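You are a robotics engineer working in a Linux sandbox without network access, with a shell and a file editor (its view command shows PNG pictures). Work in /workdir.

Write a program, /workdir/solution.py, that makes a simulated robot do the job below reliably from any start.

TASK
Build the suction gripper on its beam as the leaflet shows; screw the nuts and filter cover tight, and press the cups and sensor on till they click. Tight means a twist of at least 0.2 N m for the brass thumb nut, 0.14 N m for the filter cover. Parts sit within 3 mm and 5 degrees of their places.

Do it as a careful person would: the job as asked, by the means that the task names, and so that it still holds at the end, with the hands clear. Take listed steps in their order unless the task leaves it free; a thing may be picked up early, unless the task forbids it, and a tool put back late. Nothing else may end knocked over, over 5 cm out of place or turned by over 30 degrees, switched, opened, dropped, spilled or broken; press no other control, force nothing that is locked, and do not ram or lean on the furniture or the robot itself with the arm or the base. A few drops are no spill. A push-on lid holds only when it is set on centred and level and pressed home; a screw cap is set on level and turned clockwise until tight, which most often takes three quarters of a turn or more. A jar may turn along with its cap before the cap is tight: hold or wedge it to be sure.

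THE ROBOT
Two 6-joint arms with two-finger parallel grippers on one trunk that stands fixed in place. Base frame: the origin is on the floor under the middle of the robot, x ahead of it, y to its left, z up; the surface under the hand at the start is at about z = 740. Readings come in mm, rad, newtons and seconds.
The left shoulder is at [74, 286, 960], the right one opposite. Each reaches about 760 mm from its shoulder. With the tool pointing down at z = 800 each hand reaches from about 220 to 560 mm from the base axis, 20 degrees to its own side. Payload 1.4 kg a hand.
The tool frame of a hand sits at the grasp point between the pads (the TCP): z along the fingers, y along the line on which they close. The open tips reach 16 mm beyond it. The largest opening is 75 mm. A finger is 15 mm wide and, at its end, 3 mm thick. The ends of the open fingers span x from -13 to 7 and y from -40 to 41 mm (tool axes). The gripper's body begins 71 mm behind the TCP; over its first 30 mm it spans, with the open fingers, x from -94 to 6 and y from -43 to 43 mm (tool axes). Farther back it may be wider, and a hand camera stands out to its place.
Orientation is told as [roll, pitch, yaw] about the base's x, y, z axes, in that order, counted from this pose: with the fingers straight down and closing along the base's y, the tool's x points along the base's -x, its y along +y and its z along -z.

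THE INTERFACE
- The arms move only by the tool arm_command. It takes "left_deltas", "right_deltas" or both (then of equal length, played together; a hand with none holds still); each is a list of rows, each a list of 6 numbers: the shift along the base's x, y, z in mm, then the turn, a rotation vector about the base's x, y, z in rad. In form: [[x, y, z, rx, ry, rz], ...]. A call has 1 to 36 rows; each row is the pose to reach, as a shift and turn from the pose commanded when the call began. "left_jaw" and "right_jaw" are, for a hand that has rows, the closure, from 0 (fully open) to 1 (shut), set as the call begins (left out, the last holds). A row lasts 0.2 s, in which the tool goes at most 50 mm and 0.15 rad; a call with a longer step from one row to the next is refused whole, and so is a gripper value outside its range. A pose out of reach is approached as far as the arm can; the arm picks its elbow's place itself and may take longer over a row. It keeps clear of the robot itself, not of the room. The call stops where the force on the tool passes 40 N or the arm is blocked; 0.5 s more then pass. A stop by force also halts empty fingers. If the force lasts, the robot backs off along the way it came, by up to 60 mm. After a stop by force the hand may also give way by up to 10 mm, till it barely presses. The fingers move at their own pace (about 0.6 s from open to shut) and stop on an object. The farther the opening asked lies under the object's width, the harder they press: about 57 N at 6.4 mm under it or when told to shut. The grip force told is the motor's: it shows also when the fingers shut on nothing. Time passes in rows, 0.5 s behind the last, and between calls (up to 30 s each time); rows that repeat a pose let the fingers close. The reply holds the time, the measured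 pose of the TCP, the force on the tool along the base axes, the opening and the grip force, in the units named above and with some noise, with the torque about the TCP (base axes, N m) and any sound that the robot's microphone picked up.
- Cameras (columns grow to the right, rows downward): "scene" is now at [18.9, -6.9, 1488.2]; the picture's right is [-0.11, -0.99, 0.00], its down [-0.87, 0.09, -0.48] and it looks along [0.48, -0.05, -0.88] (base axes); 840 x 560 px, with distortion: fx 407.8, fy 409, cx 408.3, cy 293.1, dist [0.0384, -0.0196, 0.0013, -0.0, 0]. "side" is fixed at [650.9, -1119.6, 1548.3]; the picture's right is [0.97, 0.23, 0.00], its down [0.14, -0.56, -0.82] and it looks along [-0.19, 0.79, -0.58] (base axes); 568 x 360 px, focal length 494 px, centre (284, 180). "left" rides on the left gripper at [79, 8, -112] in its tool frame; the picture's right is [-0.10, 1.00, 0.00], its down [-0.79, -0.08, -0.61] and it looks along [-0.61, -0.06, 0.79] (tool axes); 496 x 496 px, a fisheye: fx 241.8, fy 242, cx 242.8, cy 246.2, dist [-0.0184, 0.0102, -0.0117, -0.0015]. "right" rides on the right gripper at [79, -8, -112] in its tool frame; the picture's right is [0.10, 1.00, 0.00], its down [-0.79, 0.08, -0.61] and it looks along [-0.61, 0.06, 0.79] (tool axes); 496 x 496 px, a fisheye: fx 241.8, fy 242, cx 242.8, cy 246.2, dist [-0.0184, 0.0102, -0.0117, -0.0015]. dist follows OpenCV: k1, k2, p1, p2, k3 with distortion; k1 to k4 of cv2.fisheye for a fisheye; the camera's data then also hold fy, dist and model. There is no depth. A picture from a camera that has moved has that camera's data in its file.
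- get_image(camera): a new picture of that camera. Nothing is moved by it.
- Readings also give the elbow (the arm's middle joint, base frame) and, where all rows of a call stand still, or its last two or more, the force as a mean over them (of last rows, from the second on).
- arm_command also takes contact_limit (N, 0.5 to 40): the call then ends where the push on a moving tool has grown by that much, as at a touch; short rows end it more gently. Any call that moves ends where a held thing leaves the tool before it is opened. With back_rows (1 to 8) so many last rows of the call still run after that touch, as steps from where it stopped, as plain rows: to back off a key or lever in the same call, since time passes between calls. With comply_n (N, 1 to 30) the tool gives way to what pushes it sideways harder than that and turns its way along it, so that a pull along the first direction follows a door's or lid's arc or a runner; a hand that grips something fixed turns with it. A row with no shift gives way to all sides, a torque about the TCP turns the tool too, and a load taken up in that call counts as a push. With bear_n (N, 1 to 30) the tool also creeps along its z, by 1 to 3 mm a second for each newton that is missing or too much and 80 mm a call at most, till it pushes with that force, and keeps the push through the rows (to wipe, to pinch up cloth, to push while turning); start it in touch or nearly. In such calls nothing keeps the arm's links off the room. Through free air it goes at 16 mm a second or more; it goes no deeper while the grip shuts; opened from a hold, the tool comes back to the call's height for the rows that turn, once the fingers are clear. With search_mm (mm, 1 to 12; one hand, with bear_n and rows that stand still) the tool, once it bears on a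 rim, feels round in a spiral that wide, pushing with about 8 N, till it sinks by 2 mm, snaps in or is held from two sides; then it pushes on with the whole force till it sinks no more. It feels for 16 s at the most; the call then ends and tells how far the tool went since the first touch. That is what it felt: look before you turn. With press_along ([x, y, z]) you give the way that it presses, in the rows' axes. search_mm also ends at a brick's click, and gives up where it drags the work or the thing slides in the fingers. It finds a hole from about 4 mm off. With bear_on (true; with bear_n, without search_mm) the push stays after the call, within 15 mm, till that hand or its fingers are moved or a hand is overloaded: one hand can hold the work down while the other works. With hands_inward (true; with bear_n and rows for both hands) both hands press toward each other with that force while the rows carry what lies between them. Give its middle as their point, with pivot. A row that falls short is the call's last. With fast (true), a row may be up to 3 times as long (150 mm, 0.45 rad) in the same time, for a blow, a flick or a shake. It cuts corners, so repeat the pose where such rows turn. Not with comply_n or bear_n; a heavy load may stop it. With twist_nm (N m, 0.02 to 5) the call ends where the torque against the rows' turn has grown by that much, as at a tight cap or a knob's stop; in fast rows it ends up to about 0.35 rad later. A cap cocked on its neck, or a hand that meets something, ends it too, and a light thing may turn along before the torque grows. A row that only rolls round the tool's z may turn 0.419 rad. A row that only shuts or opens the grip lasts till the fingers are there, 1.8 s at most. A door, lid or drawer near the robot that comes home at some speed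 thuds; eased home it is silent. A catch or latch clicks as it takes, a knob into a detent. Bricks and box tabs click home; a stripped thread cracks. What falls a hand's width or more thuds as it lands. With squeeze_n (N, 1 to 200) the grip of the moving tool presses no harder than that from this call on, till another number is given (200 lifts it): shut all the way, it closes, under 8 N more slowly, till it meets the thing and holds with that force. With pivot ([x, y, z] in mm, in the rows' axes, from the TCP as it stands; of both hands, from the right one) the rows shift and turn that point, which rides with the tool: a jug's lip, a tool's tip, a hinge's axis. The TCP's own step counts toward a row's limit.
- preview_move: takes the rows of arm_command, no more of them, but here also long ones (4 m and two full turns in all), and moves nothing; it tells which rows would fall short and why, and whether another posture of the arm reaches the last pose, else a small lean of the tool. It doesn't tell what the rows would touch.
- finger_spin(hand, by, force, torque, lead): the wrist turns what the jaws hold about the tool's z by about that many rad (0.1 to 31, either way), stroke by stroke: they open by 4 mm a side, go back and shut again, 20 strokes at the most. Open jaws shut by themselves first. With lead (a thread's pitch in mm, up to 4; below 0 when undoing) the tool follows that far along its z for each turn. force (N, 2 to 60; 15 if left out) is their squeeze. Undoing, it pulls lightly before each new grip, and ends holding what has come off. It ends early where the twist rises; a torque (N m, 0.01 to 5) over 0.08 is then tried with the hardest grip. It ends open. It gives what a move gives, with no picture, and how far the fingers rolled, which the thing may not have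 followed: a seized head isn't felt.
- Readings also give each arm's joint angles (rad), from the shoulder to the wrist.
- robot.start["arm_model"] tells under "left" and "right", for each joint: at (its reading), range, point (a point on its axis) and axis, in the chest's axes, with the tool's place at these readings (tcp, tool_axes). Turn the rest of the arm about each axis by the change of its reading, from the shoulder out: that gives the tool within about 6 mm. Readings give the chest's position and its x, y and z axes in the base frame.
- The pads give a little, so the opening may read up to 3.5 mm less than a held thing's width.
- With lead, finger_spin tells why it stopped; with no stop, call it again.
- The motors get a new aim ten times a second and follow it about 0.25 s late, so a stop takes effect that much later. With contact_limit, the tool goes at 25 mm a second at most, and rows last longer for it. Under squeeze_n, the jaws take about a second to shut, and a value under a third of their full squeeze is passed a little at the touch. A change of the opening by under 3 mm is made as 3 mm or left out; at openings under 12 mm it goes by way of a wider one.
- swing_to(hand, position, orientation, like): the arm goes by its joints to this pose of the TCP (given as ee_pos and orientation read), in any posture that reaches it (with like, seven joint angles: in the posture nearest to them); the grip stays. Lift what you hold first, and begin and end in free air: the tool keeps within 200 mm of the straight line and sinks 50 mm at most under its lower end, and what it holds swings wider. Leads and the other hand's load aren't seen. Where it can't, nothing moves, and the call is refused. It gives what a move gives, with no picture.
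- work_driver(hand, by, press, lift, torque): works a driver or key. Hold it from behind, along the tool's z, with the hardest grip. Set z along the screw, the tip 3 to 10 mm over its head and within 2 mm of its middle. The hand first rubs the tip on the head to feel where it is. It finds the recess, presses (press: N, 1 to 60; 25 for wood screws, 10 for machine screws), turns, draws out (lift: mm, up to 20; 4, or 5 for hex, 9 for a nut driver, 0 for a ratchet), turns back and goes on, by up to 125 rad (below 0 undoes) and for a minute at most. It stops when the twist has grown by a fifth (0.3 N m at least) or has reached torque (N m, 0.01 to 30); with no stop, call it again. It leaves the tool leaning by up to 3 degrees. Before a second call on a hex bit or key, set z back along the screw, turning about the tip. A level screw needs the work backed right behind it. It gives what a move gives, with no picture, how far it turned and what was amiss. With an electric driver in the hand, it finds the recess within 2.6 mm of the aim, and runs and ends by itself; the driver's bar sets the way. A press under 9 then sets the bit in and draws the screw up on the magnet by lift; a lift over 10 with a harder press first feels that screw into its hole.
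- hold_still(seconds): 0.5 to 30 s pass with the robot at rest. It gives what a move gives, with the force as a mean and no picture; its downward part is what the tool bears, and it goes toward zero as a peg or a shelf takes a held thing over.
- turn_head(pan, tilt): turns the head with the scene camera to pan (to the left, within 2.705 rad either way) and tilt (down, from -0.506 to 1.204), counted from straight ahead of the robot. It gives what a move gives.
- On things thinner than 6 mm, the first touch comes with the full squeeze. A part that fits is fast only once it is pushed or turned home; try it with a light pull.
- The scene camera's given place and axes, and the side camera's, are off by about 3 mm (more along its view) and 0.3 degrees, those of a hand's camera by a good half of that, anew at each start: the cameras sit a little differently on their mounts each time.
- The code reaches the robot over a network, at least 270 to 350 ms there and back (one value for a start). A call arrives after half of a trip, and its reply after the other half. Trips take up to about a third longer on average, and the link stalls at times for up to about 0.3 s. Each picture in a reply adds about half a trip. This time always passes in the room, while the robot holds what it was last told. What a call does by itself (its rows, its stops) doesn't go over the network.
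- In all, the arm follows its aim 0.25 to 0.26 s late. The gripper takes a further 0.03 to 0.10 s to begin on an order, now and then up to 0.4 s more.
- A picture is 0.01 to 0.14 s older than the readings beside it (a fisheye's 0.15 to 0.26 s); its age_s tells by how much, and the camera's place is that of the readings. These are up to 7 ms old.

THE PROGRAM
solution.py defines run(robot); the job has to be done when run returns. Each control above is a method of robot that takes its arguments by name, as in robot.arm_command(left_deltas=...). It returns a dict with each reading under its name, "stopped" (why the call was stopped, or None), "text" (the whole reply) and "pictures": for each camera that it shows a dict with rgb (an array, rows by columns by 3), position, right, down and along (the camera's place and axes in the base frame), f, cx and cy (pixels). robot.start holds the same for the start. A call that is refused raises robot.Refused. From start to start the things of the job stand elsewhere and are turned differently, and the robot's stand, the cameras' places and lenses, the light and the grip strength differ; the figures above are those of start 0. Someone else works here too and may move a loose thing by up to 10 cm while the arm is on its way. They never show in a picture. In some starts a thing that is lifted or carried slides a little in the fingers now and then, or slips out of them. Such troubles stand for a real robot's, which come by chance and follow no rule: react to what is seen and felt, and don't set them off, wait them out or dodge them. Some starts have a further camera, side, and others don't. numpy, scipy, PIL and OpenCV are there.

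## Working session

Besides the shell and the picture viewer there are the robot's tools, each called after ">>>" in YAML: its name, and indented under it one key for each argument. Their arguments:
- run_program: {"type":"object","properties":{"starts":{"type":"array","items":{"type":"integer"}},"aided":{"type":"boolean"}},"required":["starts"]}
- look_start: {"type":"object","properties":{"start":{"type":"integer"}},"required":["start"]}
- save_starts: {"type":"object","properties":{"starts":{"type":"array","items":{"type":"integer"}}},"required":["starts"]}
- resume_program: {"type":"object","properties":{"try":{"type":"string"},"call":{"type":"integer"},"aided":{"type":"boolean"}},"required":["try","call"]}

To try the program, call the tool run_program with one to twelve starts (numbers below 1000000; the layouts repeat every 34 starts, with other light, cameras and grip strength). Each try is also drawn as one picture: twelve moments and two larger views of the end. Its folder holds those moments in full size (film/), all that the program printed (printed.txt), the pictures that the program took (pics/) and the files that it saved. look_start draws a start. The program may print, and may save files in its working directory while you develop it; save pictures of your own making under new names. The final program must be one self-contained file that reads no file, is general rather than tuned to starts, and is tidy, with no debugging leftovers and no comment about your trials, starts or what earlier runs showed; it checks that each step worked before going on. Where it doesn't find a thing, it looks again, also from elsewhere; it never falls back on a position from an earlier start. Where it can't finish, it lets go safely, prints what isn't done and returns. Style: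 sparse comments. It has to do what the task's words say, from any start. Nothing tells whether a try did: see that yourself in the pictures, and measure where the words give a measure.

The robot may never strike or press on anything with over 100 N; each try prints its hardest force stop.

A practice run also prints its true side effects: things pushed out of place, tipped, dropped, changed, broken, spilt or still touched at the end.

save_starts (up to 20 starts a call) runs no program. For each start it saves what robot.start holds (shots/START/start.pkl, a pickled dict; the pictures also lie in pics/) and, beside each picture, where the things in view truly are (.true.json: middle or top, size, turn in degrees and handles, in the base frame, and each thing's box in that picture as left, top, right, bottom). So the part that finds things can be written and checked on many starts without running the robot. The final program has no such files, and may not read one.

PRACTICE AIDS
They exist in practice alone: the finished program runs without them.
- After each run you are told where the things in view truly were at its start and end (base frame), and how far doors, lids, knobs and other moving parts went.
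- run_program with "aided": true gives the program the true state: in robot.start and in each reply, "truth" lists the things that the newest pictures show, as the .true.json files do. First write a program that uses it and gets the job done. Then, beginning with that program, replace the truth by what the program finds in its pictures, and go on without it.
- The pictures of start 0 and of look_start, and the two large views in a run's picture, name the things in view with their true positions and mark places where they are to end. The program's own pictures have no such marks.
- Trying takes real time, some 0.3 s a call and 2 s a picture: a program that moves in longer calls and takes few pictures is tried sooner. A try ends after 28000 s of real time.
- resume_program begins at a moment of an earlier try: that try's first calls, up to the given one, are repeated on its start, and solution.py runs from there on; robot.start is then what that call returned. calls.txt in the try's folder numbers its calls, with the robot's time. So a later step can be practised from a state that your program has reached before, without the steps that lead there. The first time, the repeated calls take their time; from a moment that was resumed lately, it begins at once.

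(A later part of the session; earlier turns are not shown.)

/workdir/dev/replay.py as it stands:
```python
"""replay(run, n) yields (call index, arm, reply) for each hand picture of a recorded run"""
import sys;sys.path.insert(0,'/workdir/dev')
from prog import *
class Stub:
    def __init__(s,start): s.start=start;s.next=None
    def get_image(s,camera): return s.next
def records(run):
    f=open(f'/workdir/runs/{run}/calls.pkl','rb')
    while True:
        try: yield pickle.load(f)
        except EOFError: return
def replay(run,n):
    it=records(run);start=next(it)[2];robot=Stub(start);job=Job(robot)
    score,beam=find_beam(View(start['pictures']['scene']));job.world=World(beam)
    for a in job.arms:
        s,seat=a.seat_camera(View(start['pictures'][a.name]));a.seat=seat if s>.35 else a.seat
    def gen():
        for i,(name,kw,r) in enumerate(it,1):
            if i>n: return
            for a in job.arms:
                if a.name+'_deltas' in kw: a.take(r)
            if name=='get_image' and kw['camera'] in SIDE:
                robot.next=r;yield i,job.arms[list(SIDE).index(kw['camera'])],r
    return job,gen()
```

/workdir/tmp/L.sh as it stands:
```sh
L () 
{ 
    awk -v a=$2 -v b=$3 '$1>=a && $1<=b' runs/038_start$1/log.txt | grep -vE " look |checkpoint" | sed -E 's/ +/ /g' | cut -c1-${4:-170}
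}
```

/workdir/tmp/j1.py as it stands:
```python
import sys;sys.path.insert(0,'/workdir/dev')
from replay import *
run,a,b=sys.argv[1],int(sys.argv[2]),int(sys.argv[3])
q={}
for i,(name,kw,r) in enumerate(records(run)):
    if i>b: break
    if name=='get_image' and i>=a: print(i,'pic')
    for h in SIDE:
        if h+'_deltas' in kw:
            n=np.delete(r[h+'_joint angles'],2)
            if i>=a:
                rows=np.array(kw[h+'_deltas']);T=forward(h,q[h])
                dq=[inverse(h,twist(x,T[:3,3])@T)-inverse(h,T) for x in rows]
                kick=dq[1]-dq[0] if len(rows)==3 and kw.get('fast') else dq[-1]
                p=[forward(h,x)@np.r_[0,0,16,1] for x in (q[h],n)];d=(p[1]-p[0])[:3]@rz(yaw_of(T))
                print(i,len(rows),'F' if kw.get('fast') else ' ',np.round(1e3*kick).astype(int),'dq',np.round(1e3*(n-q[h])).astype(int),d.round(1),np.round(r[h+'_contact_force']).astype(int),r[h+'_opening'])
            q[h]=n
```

View /workdir/tmp/a.png

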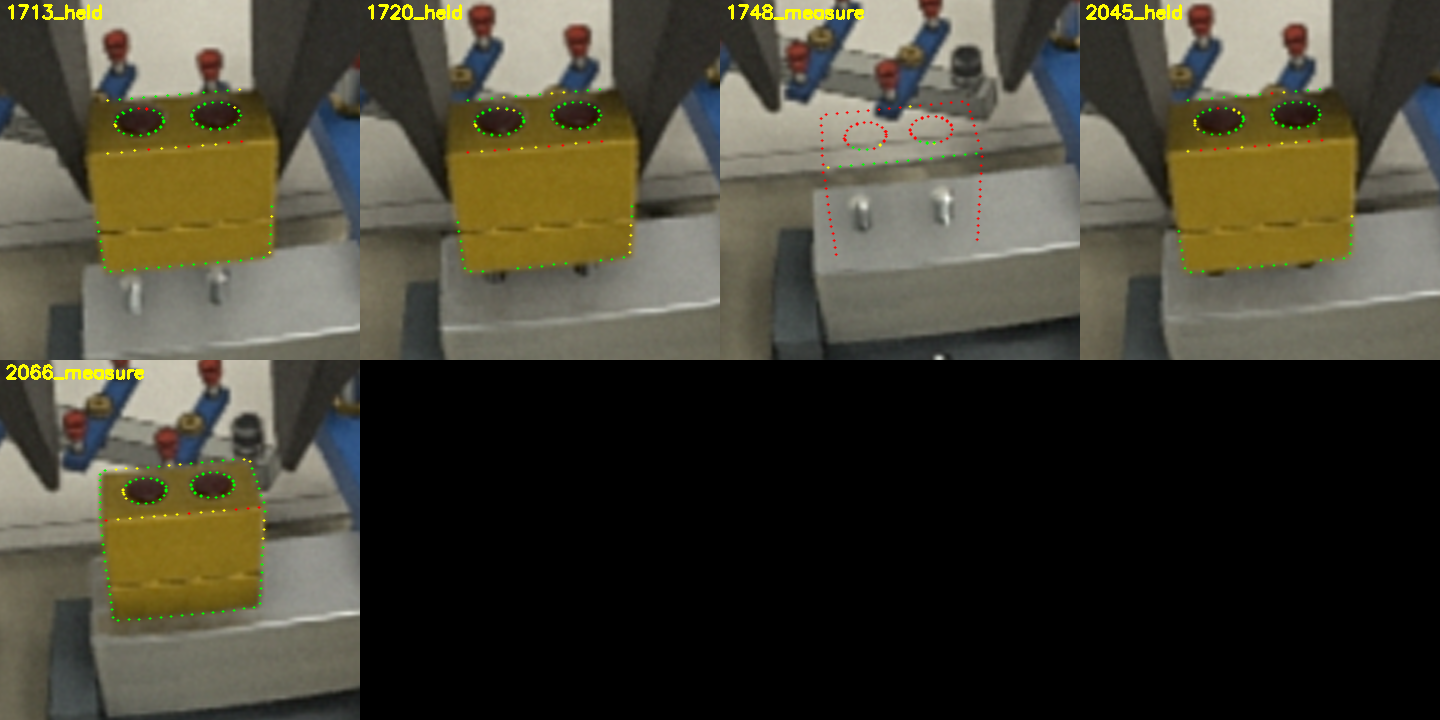

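```bash
cd /workdir; . tmp/L.sh; L 1 83 108 170; python3 tmp/j1.py 038_start1 88 94 | cut -c1-170; grep -h "checkpoint" runs/038_start4/log.txt | tail -1;  L 1 147 160 170
```

```text
 83 188.3 measure cross arm 0.92 167 [-0.26 0.09 0.03 0.01 0.47 0.17]
 83 188.3 ===== 9.5 cup at [655. 23.] tilt 0 left h((0, 0, 13), None, 5.5) o39 pick(-15,40) -> [425. 305.] (0,40)
 85 193.7 refit cup 0.71 121 [-0.79 0.06 -0.15 -0. -0. 0. ] [654.53 22.52 751.52]
 87 197.5 refit cup 0.0 0 [0. 0. 0. 0. 0. 0.] [653.74 22.58 751.38]
 94 212.4 TROUBLE Trouble('the hand does not get to the cup')
 96 217.1 ===== 9.1 cup at [654. 23.] tilt 0 left h((0, 0, 13), None, 5.5) o39 pick(-15,40) -> [425. 305.] (0,40)
 99 224.0 refit cup 0.63 148 [ 0.32 -1.02 0.3 0. -0. -0. ] [653.74 22.58 751.38]
 101 228.0 refit cup 0.62 61 [-0.36 0.59 -0.31 -0. 0. 0. ] [654.06 21.56 751.68]
 108 241.5 TROUBLE Trouble('the hand does not get to the cup')
88 11   [  8  14  23 -33   7 -10] dq [  5   8  32 -32  13 -14] [ -2.4   0.2 -13.1] [-4  4  1] 39.1
89 3 F [  0   1  41  76 -66  40] dq [ -2  11 -94  39 -14   7] [10.5 -4.2 24.2] [-4  2  2] 39.1
90 12   [ 6 -9 12  8 -3  4] dq [  7 -25 103 -40  15   0] [-10.5   0.6 -18.5] [ 3 -1 -1] 39.1
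91 3 F [  0   1  68   1 -49   0] dq [-4 -1  1  5 -8  0] [-0.8  1.5 -0.5] [-3  2  0] 39.1
92 3 F [  0 102 -33  69   1  -1] dq [ 2  3 -7  9  0  0] [-1.1 -1.1 -0.5] [ 3 -1 -1] 39.1
93 3 F [  0 108 -35  58   0   0] dq [ 0 -2 21 -2  0  0] [-4.2  1.1 -6.6] [-2  2 -1] 39.1
94 3 F [  0   3  51 -78   0   0] dq [  0   2  30 -33   0   2] [-0.6  0.1 -8.4] [-3  0 -1] 39.1
2021 4361.8 checkpoint cpu 168
 147 321.2 TROUBLE Trouble('the hand does not get to the cup')
 149 325.8 ===== 8.8 cup at [654. 21.] tilt 0 left h((0, 0, 13), None, 5.5) o39 pick(-15,40) -> [425. 305.] (0,40)
 152 332.6 refit cup 0.66 131 [-0.31 0.31 -0.16 0. -0. -0. ] [653.95 21.17 751.75]
 154 336.4 refit cup 0.0 0 [0. 0. 0. 0. 0. 0.] [653.64 21.48 751.58]
 160 348.0 at grasp [ 0.5 0.29 -0.13 -0.39 -0.93 -0.34]
```

```bash
cd /workdir; for s in 0 1 4 7 12 20 27; do grep -B12 "has been moved" runs/038_start$s/log.txt | grep -E "absent\?|blob|TROUBLE" | sed -E "s/ +/ /g; s/^/$s:/; s/np.float64//g; s/array//" | awk '/absent/{ if ($NF<0.5 || $(NF-2)<0.08) print; next} /blob/{print}' | cut -c1-150; done
```

```text
0: 110 242.0 absent? cup [413.85 27.43 751.53] 0.07 174.0 0.88
0: 110 242.0 blob ['nut', 'sensor'] [288.61 255.65] 0.54 0.65 ('nut', ([290.9, 251.6, 747. ]), 0)
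0: 110 242.0 blob ['cup'] [417.93 35.37] 0.89 0.44 ('cup', ([413.3, 32. , 751.5]), 0)
0: 110 242.0 blob ['cup'] [408.71 206.52] 0.57 0.25 ('cup', ([406.2, 199.9, 747.9]), 80)
0: 110 242.0 blob ['cup'] [359.45 105. ] 0.55 0.34 ('cup', ([360.5, 102. , 750.1]), 85)
0: 116 253.0 absent? cup [359.39 79.44 751.53] 0.0 174.0 0.0
0: 116 253.0 blob ['cup'] [426.42 115.87] 0.89 0.72 ('cup', ([423.3, 111.8, 749.1]), 76)
0: 145 316.9 absent? cup [413.33 32.01 751.53] 0.05 148.98 0.98
0: 145 316.9 blob ['cup'] [415.83 25.58] 0.89 0.46 ('cup', ([413.8, 27.2, 751.5]), 0)
0: 181 391.6 absent? cup [363.18 -7.35 751.53] 0.03 134.61 0.81
0: 181 391.6 blob ['cup'] [350.38 0.44] 0.89 0.48 ('cup', ([356.1, -3.3, 752.2]), 80)
0: 181 391.6 blob ['cup'] [ 243.57 -249.24] 0.83 0.2 ('cup', ([ 239.6, -248.2, 749.2]), 76)
0: 185 403.9 absent? nut [290.87 251.63 746.97] 0.02 72.04 0.43
0: 476 1187.7 absent? nut [640.03 334.54 746.97] 0.05 107.53 0.81
0: 476 1187.7 blob ['nut', 'sensor'] [635.22 342.3 ] 0.89 0.2 ('nut', ([634.2, 343.1, 753.8]), 140)
1: 255 546.9 absent? nut [461.11 437.01 746.98] 0.0 104.83 0.0
1: 255 546.9 blob ['nut', 'sensor'] [376.18 475.56] 0.89 0.57 ('nut', ([377.9, 477.5, 747. ]), 0)
4: 92 197.0 absent? cup [389.98 44.8 751.53] 0.06 160.0 0.95
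4: 92 197.0 blob ['cup'] [389.66 55.41] 0.89 0.22 ('cup', ([390. , 56.5, 750.7]), 90)
7: 83 176.8 absent? cup [450.98 -11. 751.52] 0.05 155.0 0.95
7: 83 176.8 blob ['cup'] [452.66 -1.65] 0.89 0.17 ('cup', ([453.7, -0.3, 749.8]), 87)
7: 83 176.8 blob ['cup'] [454.01 102.19] 0.89 0.66 ('cup', ([452.6, 97.3, 749.5]), 76)
7: 662 1408.3 absent? cup [368.95 -15.08 751.53] 0.0 141.0 0.48
12: 95 213.8 blob ['cover', 'filter'] [380.55 396.12] 0.74 0.09 ('filter', ([383.3, 396.2, 751. ]), 0)
12: 95 213.8 blob ['cover', 'filter'] [414.27 391.77] 0.74 0.22 ('cover', ([411.4, 391. , 757.7]), 0)
12: 95 213.8 blob ['cover', 'filter'] [255.49 275.46] 0.74 0.2 ('filter', ([254. , 275.2, 751.1]), 0)
12: 95 213.8 blob ['cover', 'filter'] [342.65 403.53] 0.73 0.07 ('filter', ([345.7, 404.3, 751.1]), 0)
12: 95 213.8 blob ['cover', 'filter'] [240.44 214.6 ] 0.62 0.32 ('cover', ([236.8, 219.1, 758.1]), 78)
12: 95 213.8 blob ['cover', 'filter'] [253.31 242.3 ] 0.61 0.09 ('cover', ([255. , 242.2, 757.7]), 0)
12: 95 213.8 blob ['cover', 'filter'] [344.58 377.36] 0.77 0.05 ('filter', ([344.4, 377.1, 751. ]), 0)
12: 95 213.8 blob ['cover', 'filter'] [385.82 367.63] 0.75 0.41 ('filter', ([391.7, 366.2, 755.2]), 91)
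12: 97 221.5 absent? cover [320.15 33.66 757.72] 0.11 119.35 0.0
12: 146 317.8 absent? filter [391.66 366.21 755.22] 0.04 70.68 1.0
20: 294 694.0 absent? cup [274.81 55.17 751.41] 0.07 155.0 0.99
20: 294 694.0 blob ['cup'] [276.64 56.15] 0.89 0.59 ('cup', ([275.8, 54.6, 751. ]), 82)
27: 135 274.9 blob ['cup'] [388.35 -15.72] 0.89 0.2 ('cup', ([389.4, -14.1, 750.7]), 81)
27: 735 1812.0 blob ['cup'] [384.28 -14.11] 0.88 0.7 ('cup', ([385.3, -14.9, 749.5]), 75)
27: 899 2084.7 absent? cup [306.58 39.61 771.75] 0.0 42.06 0.49
27: 907 2105.7 blob ['cup'] [263.63 -34.84] 0.88 0.81 ('cup', ([263.5, -34.9, 751.5]), 180)
27: 909 2115.9 absent? cup [305.59 -23.19 750.62] 0.04 138.39 0.56
27: 909 2115.9 blob ['cup'] [299.22 -18.51] 0.89 0.45 ('cup', ([298.9, -19.5, 750.5]), 82)
```

```bash
cd /workdir; . tmp/L.sh; L 10 374 402 190 | head -24; grep -E " look " runs/038_start10/log.txt | awk '$1>=374 && $1<=400' | cut -c1-120; echo; L 12 270 290 150 | grep -E "closed| ! |TROUBLE|blob"; L 12 944 985 150 | grep -E "closed| ! |TROUBLE|blob|TAP|hover";  L 12 1303 1380 150 | grep -E "blob" | head -5; cat tmp/p2.py
```

```text
 374 921.1 measure nut 0.66 110 [ 0.1 -0.2 -0.26 0.01 -0.1 -0. ]
 374 921.1 ===== 4.8 nut at [197. 108.] tilt 0 left h((0, 0, 13), None, 0) o42 pick(-30,-5) -> [287.5 -12.5] (-60,-5)
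 377 928.9 refit nut 0.02 95 [ 0.12 -0.13 0.01 0. 0. -0. ] [196.84 107.59 746.98]
 377 928.9 absent? nut [196.84 107.59 746.98] 0.02 95.97 0.36
 377 928.9 blob ['nut', 'sensor'] [ 292.46 -357.59] 0.65 0.33 ('nut', array([ 294.8, -356.3, 747. ]), 0)
 377 928.9 blob ['nut', 'sensor'] [202.86 103.75] 0.64 0.06 ('sensor', array([200.9, 103.4, 755. ]), 0)
 377 928.9 blob ['cup'] [ 223.15 -220.33] 0.85 0.36 ('cup', array([ 221.8, -219.2, 749.9]), 75)
 377 928.9 TROUBLE Trouble('the nut is not where it was')
 392 967.8 blob ['nut', 'sensor'] [197.08 103.94] 0.89 0.3 ('nut', array([196. , 104.1, 747. ]), 0)
 392 967.8 blob ['nut', 'sensor'] [ 293.98 -355.33] 0.76 0.3 ('sensor', array([ 295.2, -351.8, 749. ]), 90)
 392 967.8 ===== 5.0 nut at [196. 104.] tilt 0 right h((0, 0, 13), None, 0) o42 pick(157,45) -> SEAT [ 446. -160.] (22,45)
 397 987.6 refit nut 0.25 108 [-4.69 7.78 0.74 -0. -0. -0. ] [196.04 104.07 746.98]
 397 987.6 absent? nut [196.04 104.07 746.98] 0.25 108.06 0.96
 398 989.5 ! right hand out of reach, approached as far as the arm can=row 3 (row 3: the arm would meet the robot's body; short by 23.0 mm and 0.035 rad)
 398 989.5 TROUBLE Trouble('the right arm fell short')
 399 990.6 ! right hand out of reach, approached as far as the arm can=row 1 (row 1: the arm would meet the robot's body; short by 16.0 mm and 0.07 rad)
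 399 990.6 TROUBLE Trouble('the right arm fell short')
 400 991.6 ! right hand out of reach, approached as far as the arm can=row 1 (row 1: the arm would meet the robot's body; short by 25.0 mm and 0.122 rad)
 400 991.6 TROUBLE Trouble('the right arm fell short')
 401 992.6 ! right hand out of reach, approached as far as the arm can=row 1 (row 1: the arm would meet the robot's body; short by 21.0 mm and 0.105 rad)
 401 992.6 TROUBLE Trouble('the right arm fell short')
 402 993.6 ! right hand out of reach, approached as far as the arm can=row 1 (row 1: the arm would meet the robot's body; short by 23.0 mm and 0.105 rad)
 402 993.6 TROUBLE Trouble('the right arm fell short')
 374  921.1 look left 0.74 [-0.8  -0.36  0.07 -0.06  0.2  -0.28]
 377  928.9 look left 0.86 [-0.31  0.55 -0.05  0.12  0.13  0.03]
 383  941.2 look left 0.0 [0. 0. 0. 0. 0. 0.]
 387  952.9 look left 0.0 [ 0.  0.  0. -0. -0. -0.]
 392  967.8 look left 0.86 [-0.02  1.91 -1.33  0.76  0.3   0.21]
 397  987.6 look right 0.0 [0. 0. 0. 0. 0. 0.]

 279 603.0 closed 23.5 29.6 [([345.0, 216.0, 747.0], 1, -54.0, [740.0, 754.0])]
 280 605.0 ! stopped=stopped in row 5 (left hand): the held thing left the tool; the commanded pose is now the measured one stopped in row 5 (left han
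 284 611.6 TROUBLE Trouble('the nut is not in the fingers')
 959 2339.6 closed 21.0 0.1 []
 972 2362.7 ! heard=thud
 974 2364.2 TROUBLE Trouble('the cup is not in the fingers')
 982 2381.7 blob ['cup'] [531.57 -38.27] 0.86 0.57 ('cup', array([531.3, -35.6, 749.8]), 82)
1334 2989.6 blob ['cup'] [529.28 -37.3 ] 0.87 0.69 ('cup', array([530.5, -35.9, 749.8]), 83)
1365 3055.2 blob ['cup'] [529.05 -37.47] 0.87 0.72 ('cup', array([530.4, -36. , 749.9]), 83)
import sys,pickle;sys.path.insert(0,'dev');import prog;from prog import *
sys.modules['prog']=prog
j,n=pickle.load(open('runs/'+sys.argv[1],'rb'))
for p in j.world.loose+j.world.seats: p.shape=SHAPES[p.kind]
P=Planner(j.world,j.arms);s=P.open_seats('sensor')[0];print(s.p,P.ease(s))
p=[p for p in j.world.loose if p.kind=='sensor'][0];print(p.T)
for h in P.holds(p,Relief(j.world,p)): print(h.arm.name,h.handle,np.degrees(h.headings),h.costs.round(1))
```

>>> look_start:
  start: 8

```text
t: 0.0
left_ee_pos: [319.7, 101.8, 978.5]
left_orientation: [-0.002, -0.016, -0.018]
left_contact_force: [-0.7, 0.6, -0.2]
left_torque: [0.01, 0.0, 0.01]
left_opening: 75.0
left_grip_force: 0.0
left_joint angles: [0.583, 0.339, 0.0, 1.431, 1.358, 1.578, 0.565]
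left_elbow: [149.9, 240.9, 1209.1]
right_ee_pos: [252.0, -96.5, 1011.1]
right_orientation: [0.026, 0.004, 0.019]
right_contact_force: [-0.6, 0.7, 0.1]
right_torque: [0.0, -0.01, -0.01]
right_opening: 75.0
right_grip_force: 0.1
right_joint angles: [0.702, 0.147, 0.0, 1.545, 1.436, 1.548, 0.682]
right_elbow: [105.0, -262.0, 1220.9]
chest position: [-0.0, -0.2, 959.9]
chest axes: [[1.0, -0.0002, 0.0], [0.0002, 1.0, 0.0], [0.0, 0.0, 1.0]]
pictures: runs/041_start8/pics/000_scene.png, runs/041_start8/pics/000_right.png, runs/041_start8/pics/000_left.png, runs/041_start8/pics/000_side.png
```

```bash
cd /workdir; df -h . | tail -1; wc -l src/*; cat src/00_geom.py src/20_models.py
```

```text
/dev/vda        252G   26G   56G  32% /
   185 src/00_geom.py
   406 src/10_vision.py
    96 src/20_models.py
   437 src/30_arm.py
   274 src/40_world.py
   344 src/50_plan.py
   696 src/60_job.py
  2438 total
"""Assembles the suction gripper: cross arms, thumb nuts, cups, filter, cover and sensor.

Lengths are in mm, angles in rad, poses are 4x4 matrices in the base frame.
"""
import os

os.environ.setdefault("OMP_NUM_THREADS", "1")
os.environ.setdefault("OPENBLAS_NUM_THREADS", "1")

import copy
import functools
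import itertools
from collections import namedtuple

import cv2
import numpy as np
from scipy.ndimage import gaussian_filter, maximum_filter1d
from scipy.optimize import linear_sum_assignment
from scipy.spatial.transform import Rotation

TABLE, TABLE_SEEN = 740.0, 741.0    # where things rest, and where the surface is seen
UP = np.array([0.0, 0.0, 1.0])
norm = np.linalg.norm
rad = np.radians


class Trouble(Exception):
    """A step did not work and may be tried again."""


# ---------------------------------------------------------------- geometry

def unit(v):
    v = np.asarray(v, float)
    return v / (norm(v, axis=-1, keepdims=True) + 1e-12)


def wrap(angle, period=2 * np.pi):
    return (angle + period / 2) % period - period / 2


def rx(a):
    c, s = np.cos(a), np.sin(a)
    return np.array([[1, 0, 0], [0, c, -s], [0, s, c]])


def ry(a):
    c, s = np.cos(a), np.sin(a)
    return np.array([[c, 0, s], [0, 1, 0], [-s, 0, c]])


def rz(a):
    c, s = np.cos(a), np.sin(a)
    return np.array([[c, -s, 0], [s, c, 0], [0, 0, 1]])


def expm(w):
    return cv2.Rodrigues(np.asarray(w, float))[0]


def logm(R):
    return Rotation.from_matrix(R).as_rotvec()


def pose(R=None, p=(0, 0, 0)):
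    T = np.eye(4)
    T[:3, 3] = p
    if R is not None:
        T[:3, :3] = R
    return T


def inv(T):
    return pose(T[:3, :3].T, -T[:3, :3].T @ T[:3, 3])


def apply(T, X):
    return np.asarray(X, float) @ T[:3, :3].T + T[:3, 3]


def shifted(T, d):
    T = T.copy()
    T[..., :3, 3] += d
    return T


def raised(T, dz):
    return shifted(T, UP * dz)


def twist(x, centre):
    """Shift by x[:3] and turn by x[3:] about the centre."""
    R = expm(x[3:6])
    return pose(R, centre + x[:3] - R @ centre)


def turned(T, angle, centre):
    return twist(np.r_[0, 0, 0, 0, 0, angle], centre) @ T


def gap(A, B):
    """The shift and turn that take pose A to pose B."""
    return np.r_[B[:3, 3] - A[:3, 3], logm(B[:3, :3] @ A[:3, :3].T)]


def yaw_of(T):
    return np.arctan2(-T[0, 1], T[1, 1])


def tilt_of(T):
    return np.arccos(np.clip(T[2, 2], -1, 1))


# ---------------------------------------------------------------- kinematics

SIDE = {"left": -1.0, "right": 1.0}
DOWN = np.diag([-1.0, 1.0, -1.0])
UPPER, FORE, BEND = 264.0, np.hypot(245, 60), np.arctan2(60, 245)
WRIST = np.array([-44, 0, -166.3])  # tool axes
Q_MIN = np.array([-2.583, -1.536, BEND + 0.06, -1.536, 0.035, -2.059])
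Q_MAX = np.array([3.019, 2.059, 3.054, 1.536, 3.107, 2.059])


def shoulder(hand):
    return np.array([60, -300 * SIDE[hand], 960.0])


def bearing(v):
    return np.arctan2(v[1], v[0])


def tool_pose(p, heading, lean):
    """Fingers closing level, leaning forward from straight down toward the heading."""
    return pose(rz(heading) @ ry(-lean) @ DOWN, p)


def chain(hand, q):
    """Joint axes, a point on each, and the tool's pose."""
    s = SIDE[hand]
    R1 = rz(s * q[0])
    R2 = R1 @ ry(q[1])
    R3 = R2 @ ry(q[2] - np.pi / 2)
    R4 = R3 @ ry(q[3] - np.pi / 2)
    R5 = R4 @ rx(-s * (q[4] - np.pi / 2))
    R6 = R5 @ rz(-s * q[5])
    points = np.cumsum([shoulder(hand), 20 * R1[:, 0], UPPER * R2[:, 2], R3 @ [245, 0, 60], -74 * R4[:, 2], 0 * UP], 0)
    axes = np.array([s * UP, R1[:, 1], R1[:, 1], R1[:, 1], -s * R4[:, 0], -s * R5[:, 2]])
    return axes, points, pose(R6 @ DOWN, points[5] - R6 @ DOWN @ WRIST)


def forward(hand, q):
    return chain(hand, q)[2]


def inverse(hand, T):
    """Joint angles for tool poses; the elbow is straight where a pose is too far."""
    s, R = SIDE[hand], T[..., :3, :3] @ DOWN
    x, y, z = np.moveaxis(T[..., :3, 3] + T[..., :3, :3] @ WRIST - shoulder(hand), -1, 0)
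    swing = np.arctan2(y, x)
    cos, sin = np.cos(swing)[..., None], np.sin(swing)[..., None]
    ahead, aside = cos * R[..., 0, :] + sin * R[..., 1, :], cos * R[..., 1, :] - sin * R[..., 0, :]
    pitch = np.arctan2(ahead[..., 2], R[..., 2, 2])
    u, v = np.hypot(x, y) - 20 + 74 * np.sin(pitch), z + 74 * np.cos(pitch)
    d = np.hypot(u, v)
    q2 = np.arctan2(u, v) - np.arccos(np.clip((UPPER**2 + d * d - FORE**2) / (2 * UPPER * d), -1, 1))
    q3 = np.pi + BEND - np.arccos(np.clip((UPPER**2 + FORE**2 - d * d) / (2 * UPPER * FORE), -1, 1))
    q5 = np.pi / 2 + s * np.arcsin(np.clip(aside[..., 2], -1, 1))
    return np.stack([s * swing, q2, q3, pitch - q2 - q3 + np.pi, q5, -s * np.arctan2(aside[..., 0], aside[..., 1])], -1)


def jacobian(hand, q, point=None):
    axes, points, T = chain(hand, q)
    return np.vstack([np.cross(axes, (T[:3, 3] if point is None else point) - points).T, axes.T])


def gravity(hand, q):
    """Rough torque of the arm's weight on each joint, N m."""
    axes, p, T = chain(hand, q)
    links = [(1, 1.4, (p[1] + p[2]) / 2), (2, 1.0, (p[2] + p[3]) / 2), (3, 0.45, (p[3] + p[4]) / 2),
             (5, 0.9, apply(T, [-35, 0, -100]))]
    torque = np.zeros(6)
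    for last, mass, centre in links:
        lever = centre - p[:last + 1]
        torque[:last + 1] += 9.81e-3 * mass * (axes[:last + 1, 1] * lever[:, 0] - axes[:last + 1, 0] * lever[:, 1])
    return torque


# ---------------------------------------------------------------- the things

BEAM_TOP = 44.0
STUDS = (-138.7, -46.2, 46.2, 138.7)
STUD_TOP = 68.5
FILTER_Y, FILTER_SEAT, FILTER_PIN, COVER_SEAT = -198.2, 54.8, 69.2, 48.5
SENSOR_Y, SENSOR_PIN = 198.0, 53.5
BAR_FOOT, BAR_TOP = 9.4, 21.4
NIPPLE_Y, NIPPLE_FOOT, NIPPLE_TOP = 56.15, 38.5, 46.7
PLATE_TOP, LEAFLET_SLOPE = 8.0, rad(60)


def lathe(paint, profile, xy=(0, 0)):
    return [Cone(paint, xy, z0, z1, r0, r1) for (z0, r0), (z1, r1) in zip(profile, profile[1:]) if z1 > z0]


def spot(paint, z, r, xy=(0, 0)):
    return Cone(paint, xy, z - 0.05, z + 0.05, r)


def beam_shape():
    solids = [Box("alu", (-15, 15), (-220, 220), (14.4, BEAM_TOP)), Box("jig", (-26, 26), (-236.2, 236.2), (0, 5.5))]
    for s in (-1, 1):
        solids.append(Box("jig", (-19.9, 19.9), (s * 220.5, s * 232.2), (5.5, 24)))
        solids += [Box("jig", (u * 15.5, u * 25.1), (s * 80.2, s * 104.5), (5.5, 28)) for u in (-1, 1)]
        solids.append(Cone("steel", (0, SENSOR_Y + 10 * s), BEAM_TOP, SENSOR_PIN, 2.5))
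    solids += [Cone("steel", (0, y), BEAM_TOP, STUD_TOP, 3) for y in STUDS] + [Box("steel", (15, 28), (-16, 16), (23, 35))]
    solids += lathe("black", [(BEAM_TOP, 14.3), (COVER_SEAT, 14.3), (COVER_SEAT, 11.1), (FILTER_SEAT, 11.1)], (0, FILTER_Y))
    return Shape(solids + [Cone("brass", (0, FILTER_Y), FILTER_SEAT, FILTER_PIN, 3.25)])


def cross_arm_shape():
    solids = [Box("blue", (-10.9, 10.9), (-69.7, 69.7), (10.3, 21.7)), spot("black", 21.7, 3.1)]
    for s in (-1, 1):
        xy = (0, s * NIPPLE_Y)
        solids += [Box("blue", (-10.8, 10.8), (s * 15.7, s * 20.6), (0, 10.3)), Cone("steel", xy, 21.7, 24.8, 6.9),
                   Cone("steel", xy, 24.8, NIPPLE_FOOT, 5.3), Cone("brass", xy, NIPPLE_FOOT, NIPPLE_TOP, 2.85)]
    return Shape(solids)


def plate_shape(width, length, xs, ys):
    slab = Box("plate", (-width / 2, width / 2), (-length / 2, length / 2), (0, PLATE_TOP))
    return Shape([slab] + [Cone("steel", xy, PLATE_TOP, 17, 2.2) for xy in itertools.product(xs, ys)])


BEAM = beam_shape()
PIN = Shape(lathe("brass", [(0, 2.85), (6.6, 2.85), (8.2, 1.3)]))
PLATES = [plate_shape(86, 180, (-23, 23), (-69, -23, 23, 69)), plate_shape(95, 95, (-28, 28), (-28, 28)),
          plate_shape(56, 110, [0], (-31, 31))]
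LEAFLET = Shape([Box("paper", (0, 300), (-211, 211), (-2, 0))])
SHAPES = {
    "cross arm": cross_arm_shape(),
    "nut": Shape(lathe("brass", [(0, 6.5), (5.8, 6.5), (5.8, 12.6), (13.9, 12.6)]) + [spot("black", 13.9, 3.1)]),
    "cup": Shape(lathe("red", [(0, 7.2), (8.2, 7.2), (12.65, 10.8), (16.4, 7.45), (23, 11.4)]) + [spot("mouth", 23, 10.6)]),
    "filter": Shape(lathe("white", [(0, 8.0), (22, 8.0)]) + [spot("jig", z, 4.4) for z in (0, 22)]),
    "cover": Shape(lathe("cover", [(0, 15.75), (12.75, 15.75), (12.75, 14.8), (33.4, 14.8), (35.45, 12.85)])),
    "sensor": Shape([Box("yellow", (-9, 9), (-16.9, 16.9), (0, 29.8))]
                    + [spot("lens", 30.0, 4.6, (0, y)) for y in (-7.3, 7.3)]
                    + [spot("bore", 0.0, 2.6, (0, y)) for y in (-10, 10)]),
}
NEEDED = {"cross arm": 4, "nut": 4, "cup": 8, "filter": 1, "cover": 1, "sensor": 1}
ROUND = ("nut", "cup", "filter", "cover")


class Part(Body):
    def __init__(self, kind, T):
        super().__init__(SHAPES[kind], T)
        self.kind, self.doubt = kind, 1.2

    @property
    def upright(self):
        return tilt_of(self.T) < 0.2


class Seat(Part):
    """The place of a part on the beam or on a cross arm; once filled, that part."""

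    def __init__(self, kind, parent, p, R=None):
        self.parent, self.local = parent, pose(R, p)
        self.filled, self.fast, self.tries = False, False, 0
        super().__init__(kind, self.home)

    @property
    def home(self):
        return self.parent.T @ self.local


def seats_on(beam):
    foot = BEAM_TOP - BAR_FOOT
    bars = [Seat("cross arm", beam, (0, y, foot), rz(np.pi / 2)) for y in STUDS]
    return (bars + [Seat("nut", beam, (0, y, foot + BAR_TOP)) for y in STUDS]
            + [Seat("cup", bar, (0, y, NIPPLE_FOOT)) for y in (-NIPPLE_Y, NIPPLE_Y) for bar in bars]
            + [Seat("filter", beam, (0, FILTER_Y, FILTER_SEAT)), Seat("cover", beam, (0, FILTER_Y, COVER_SEAT)),
               Seat("sensor", beam, (0, SENSOR_Y, BEAM_TOP))])
```

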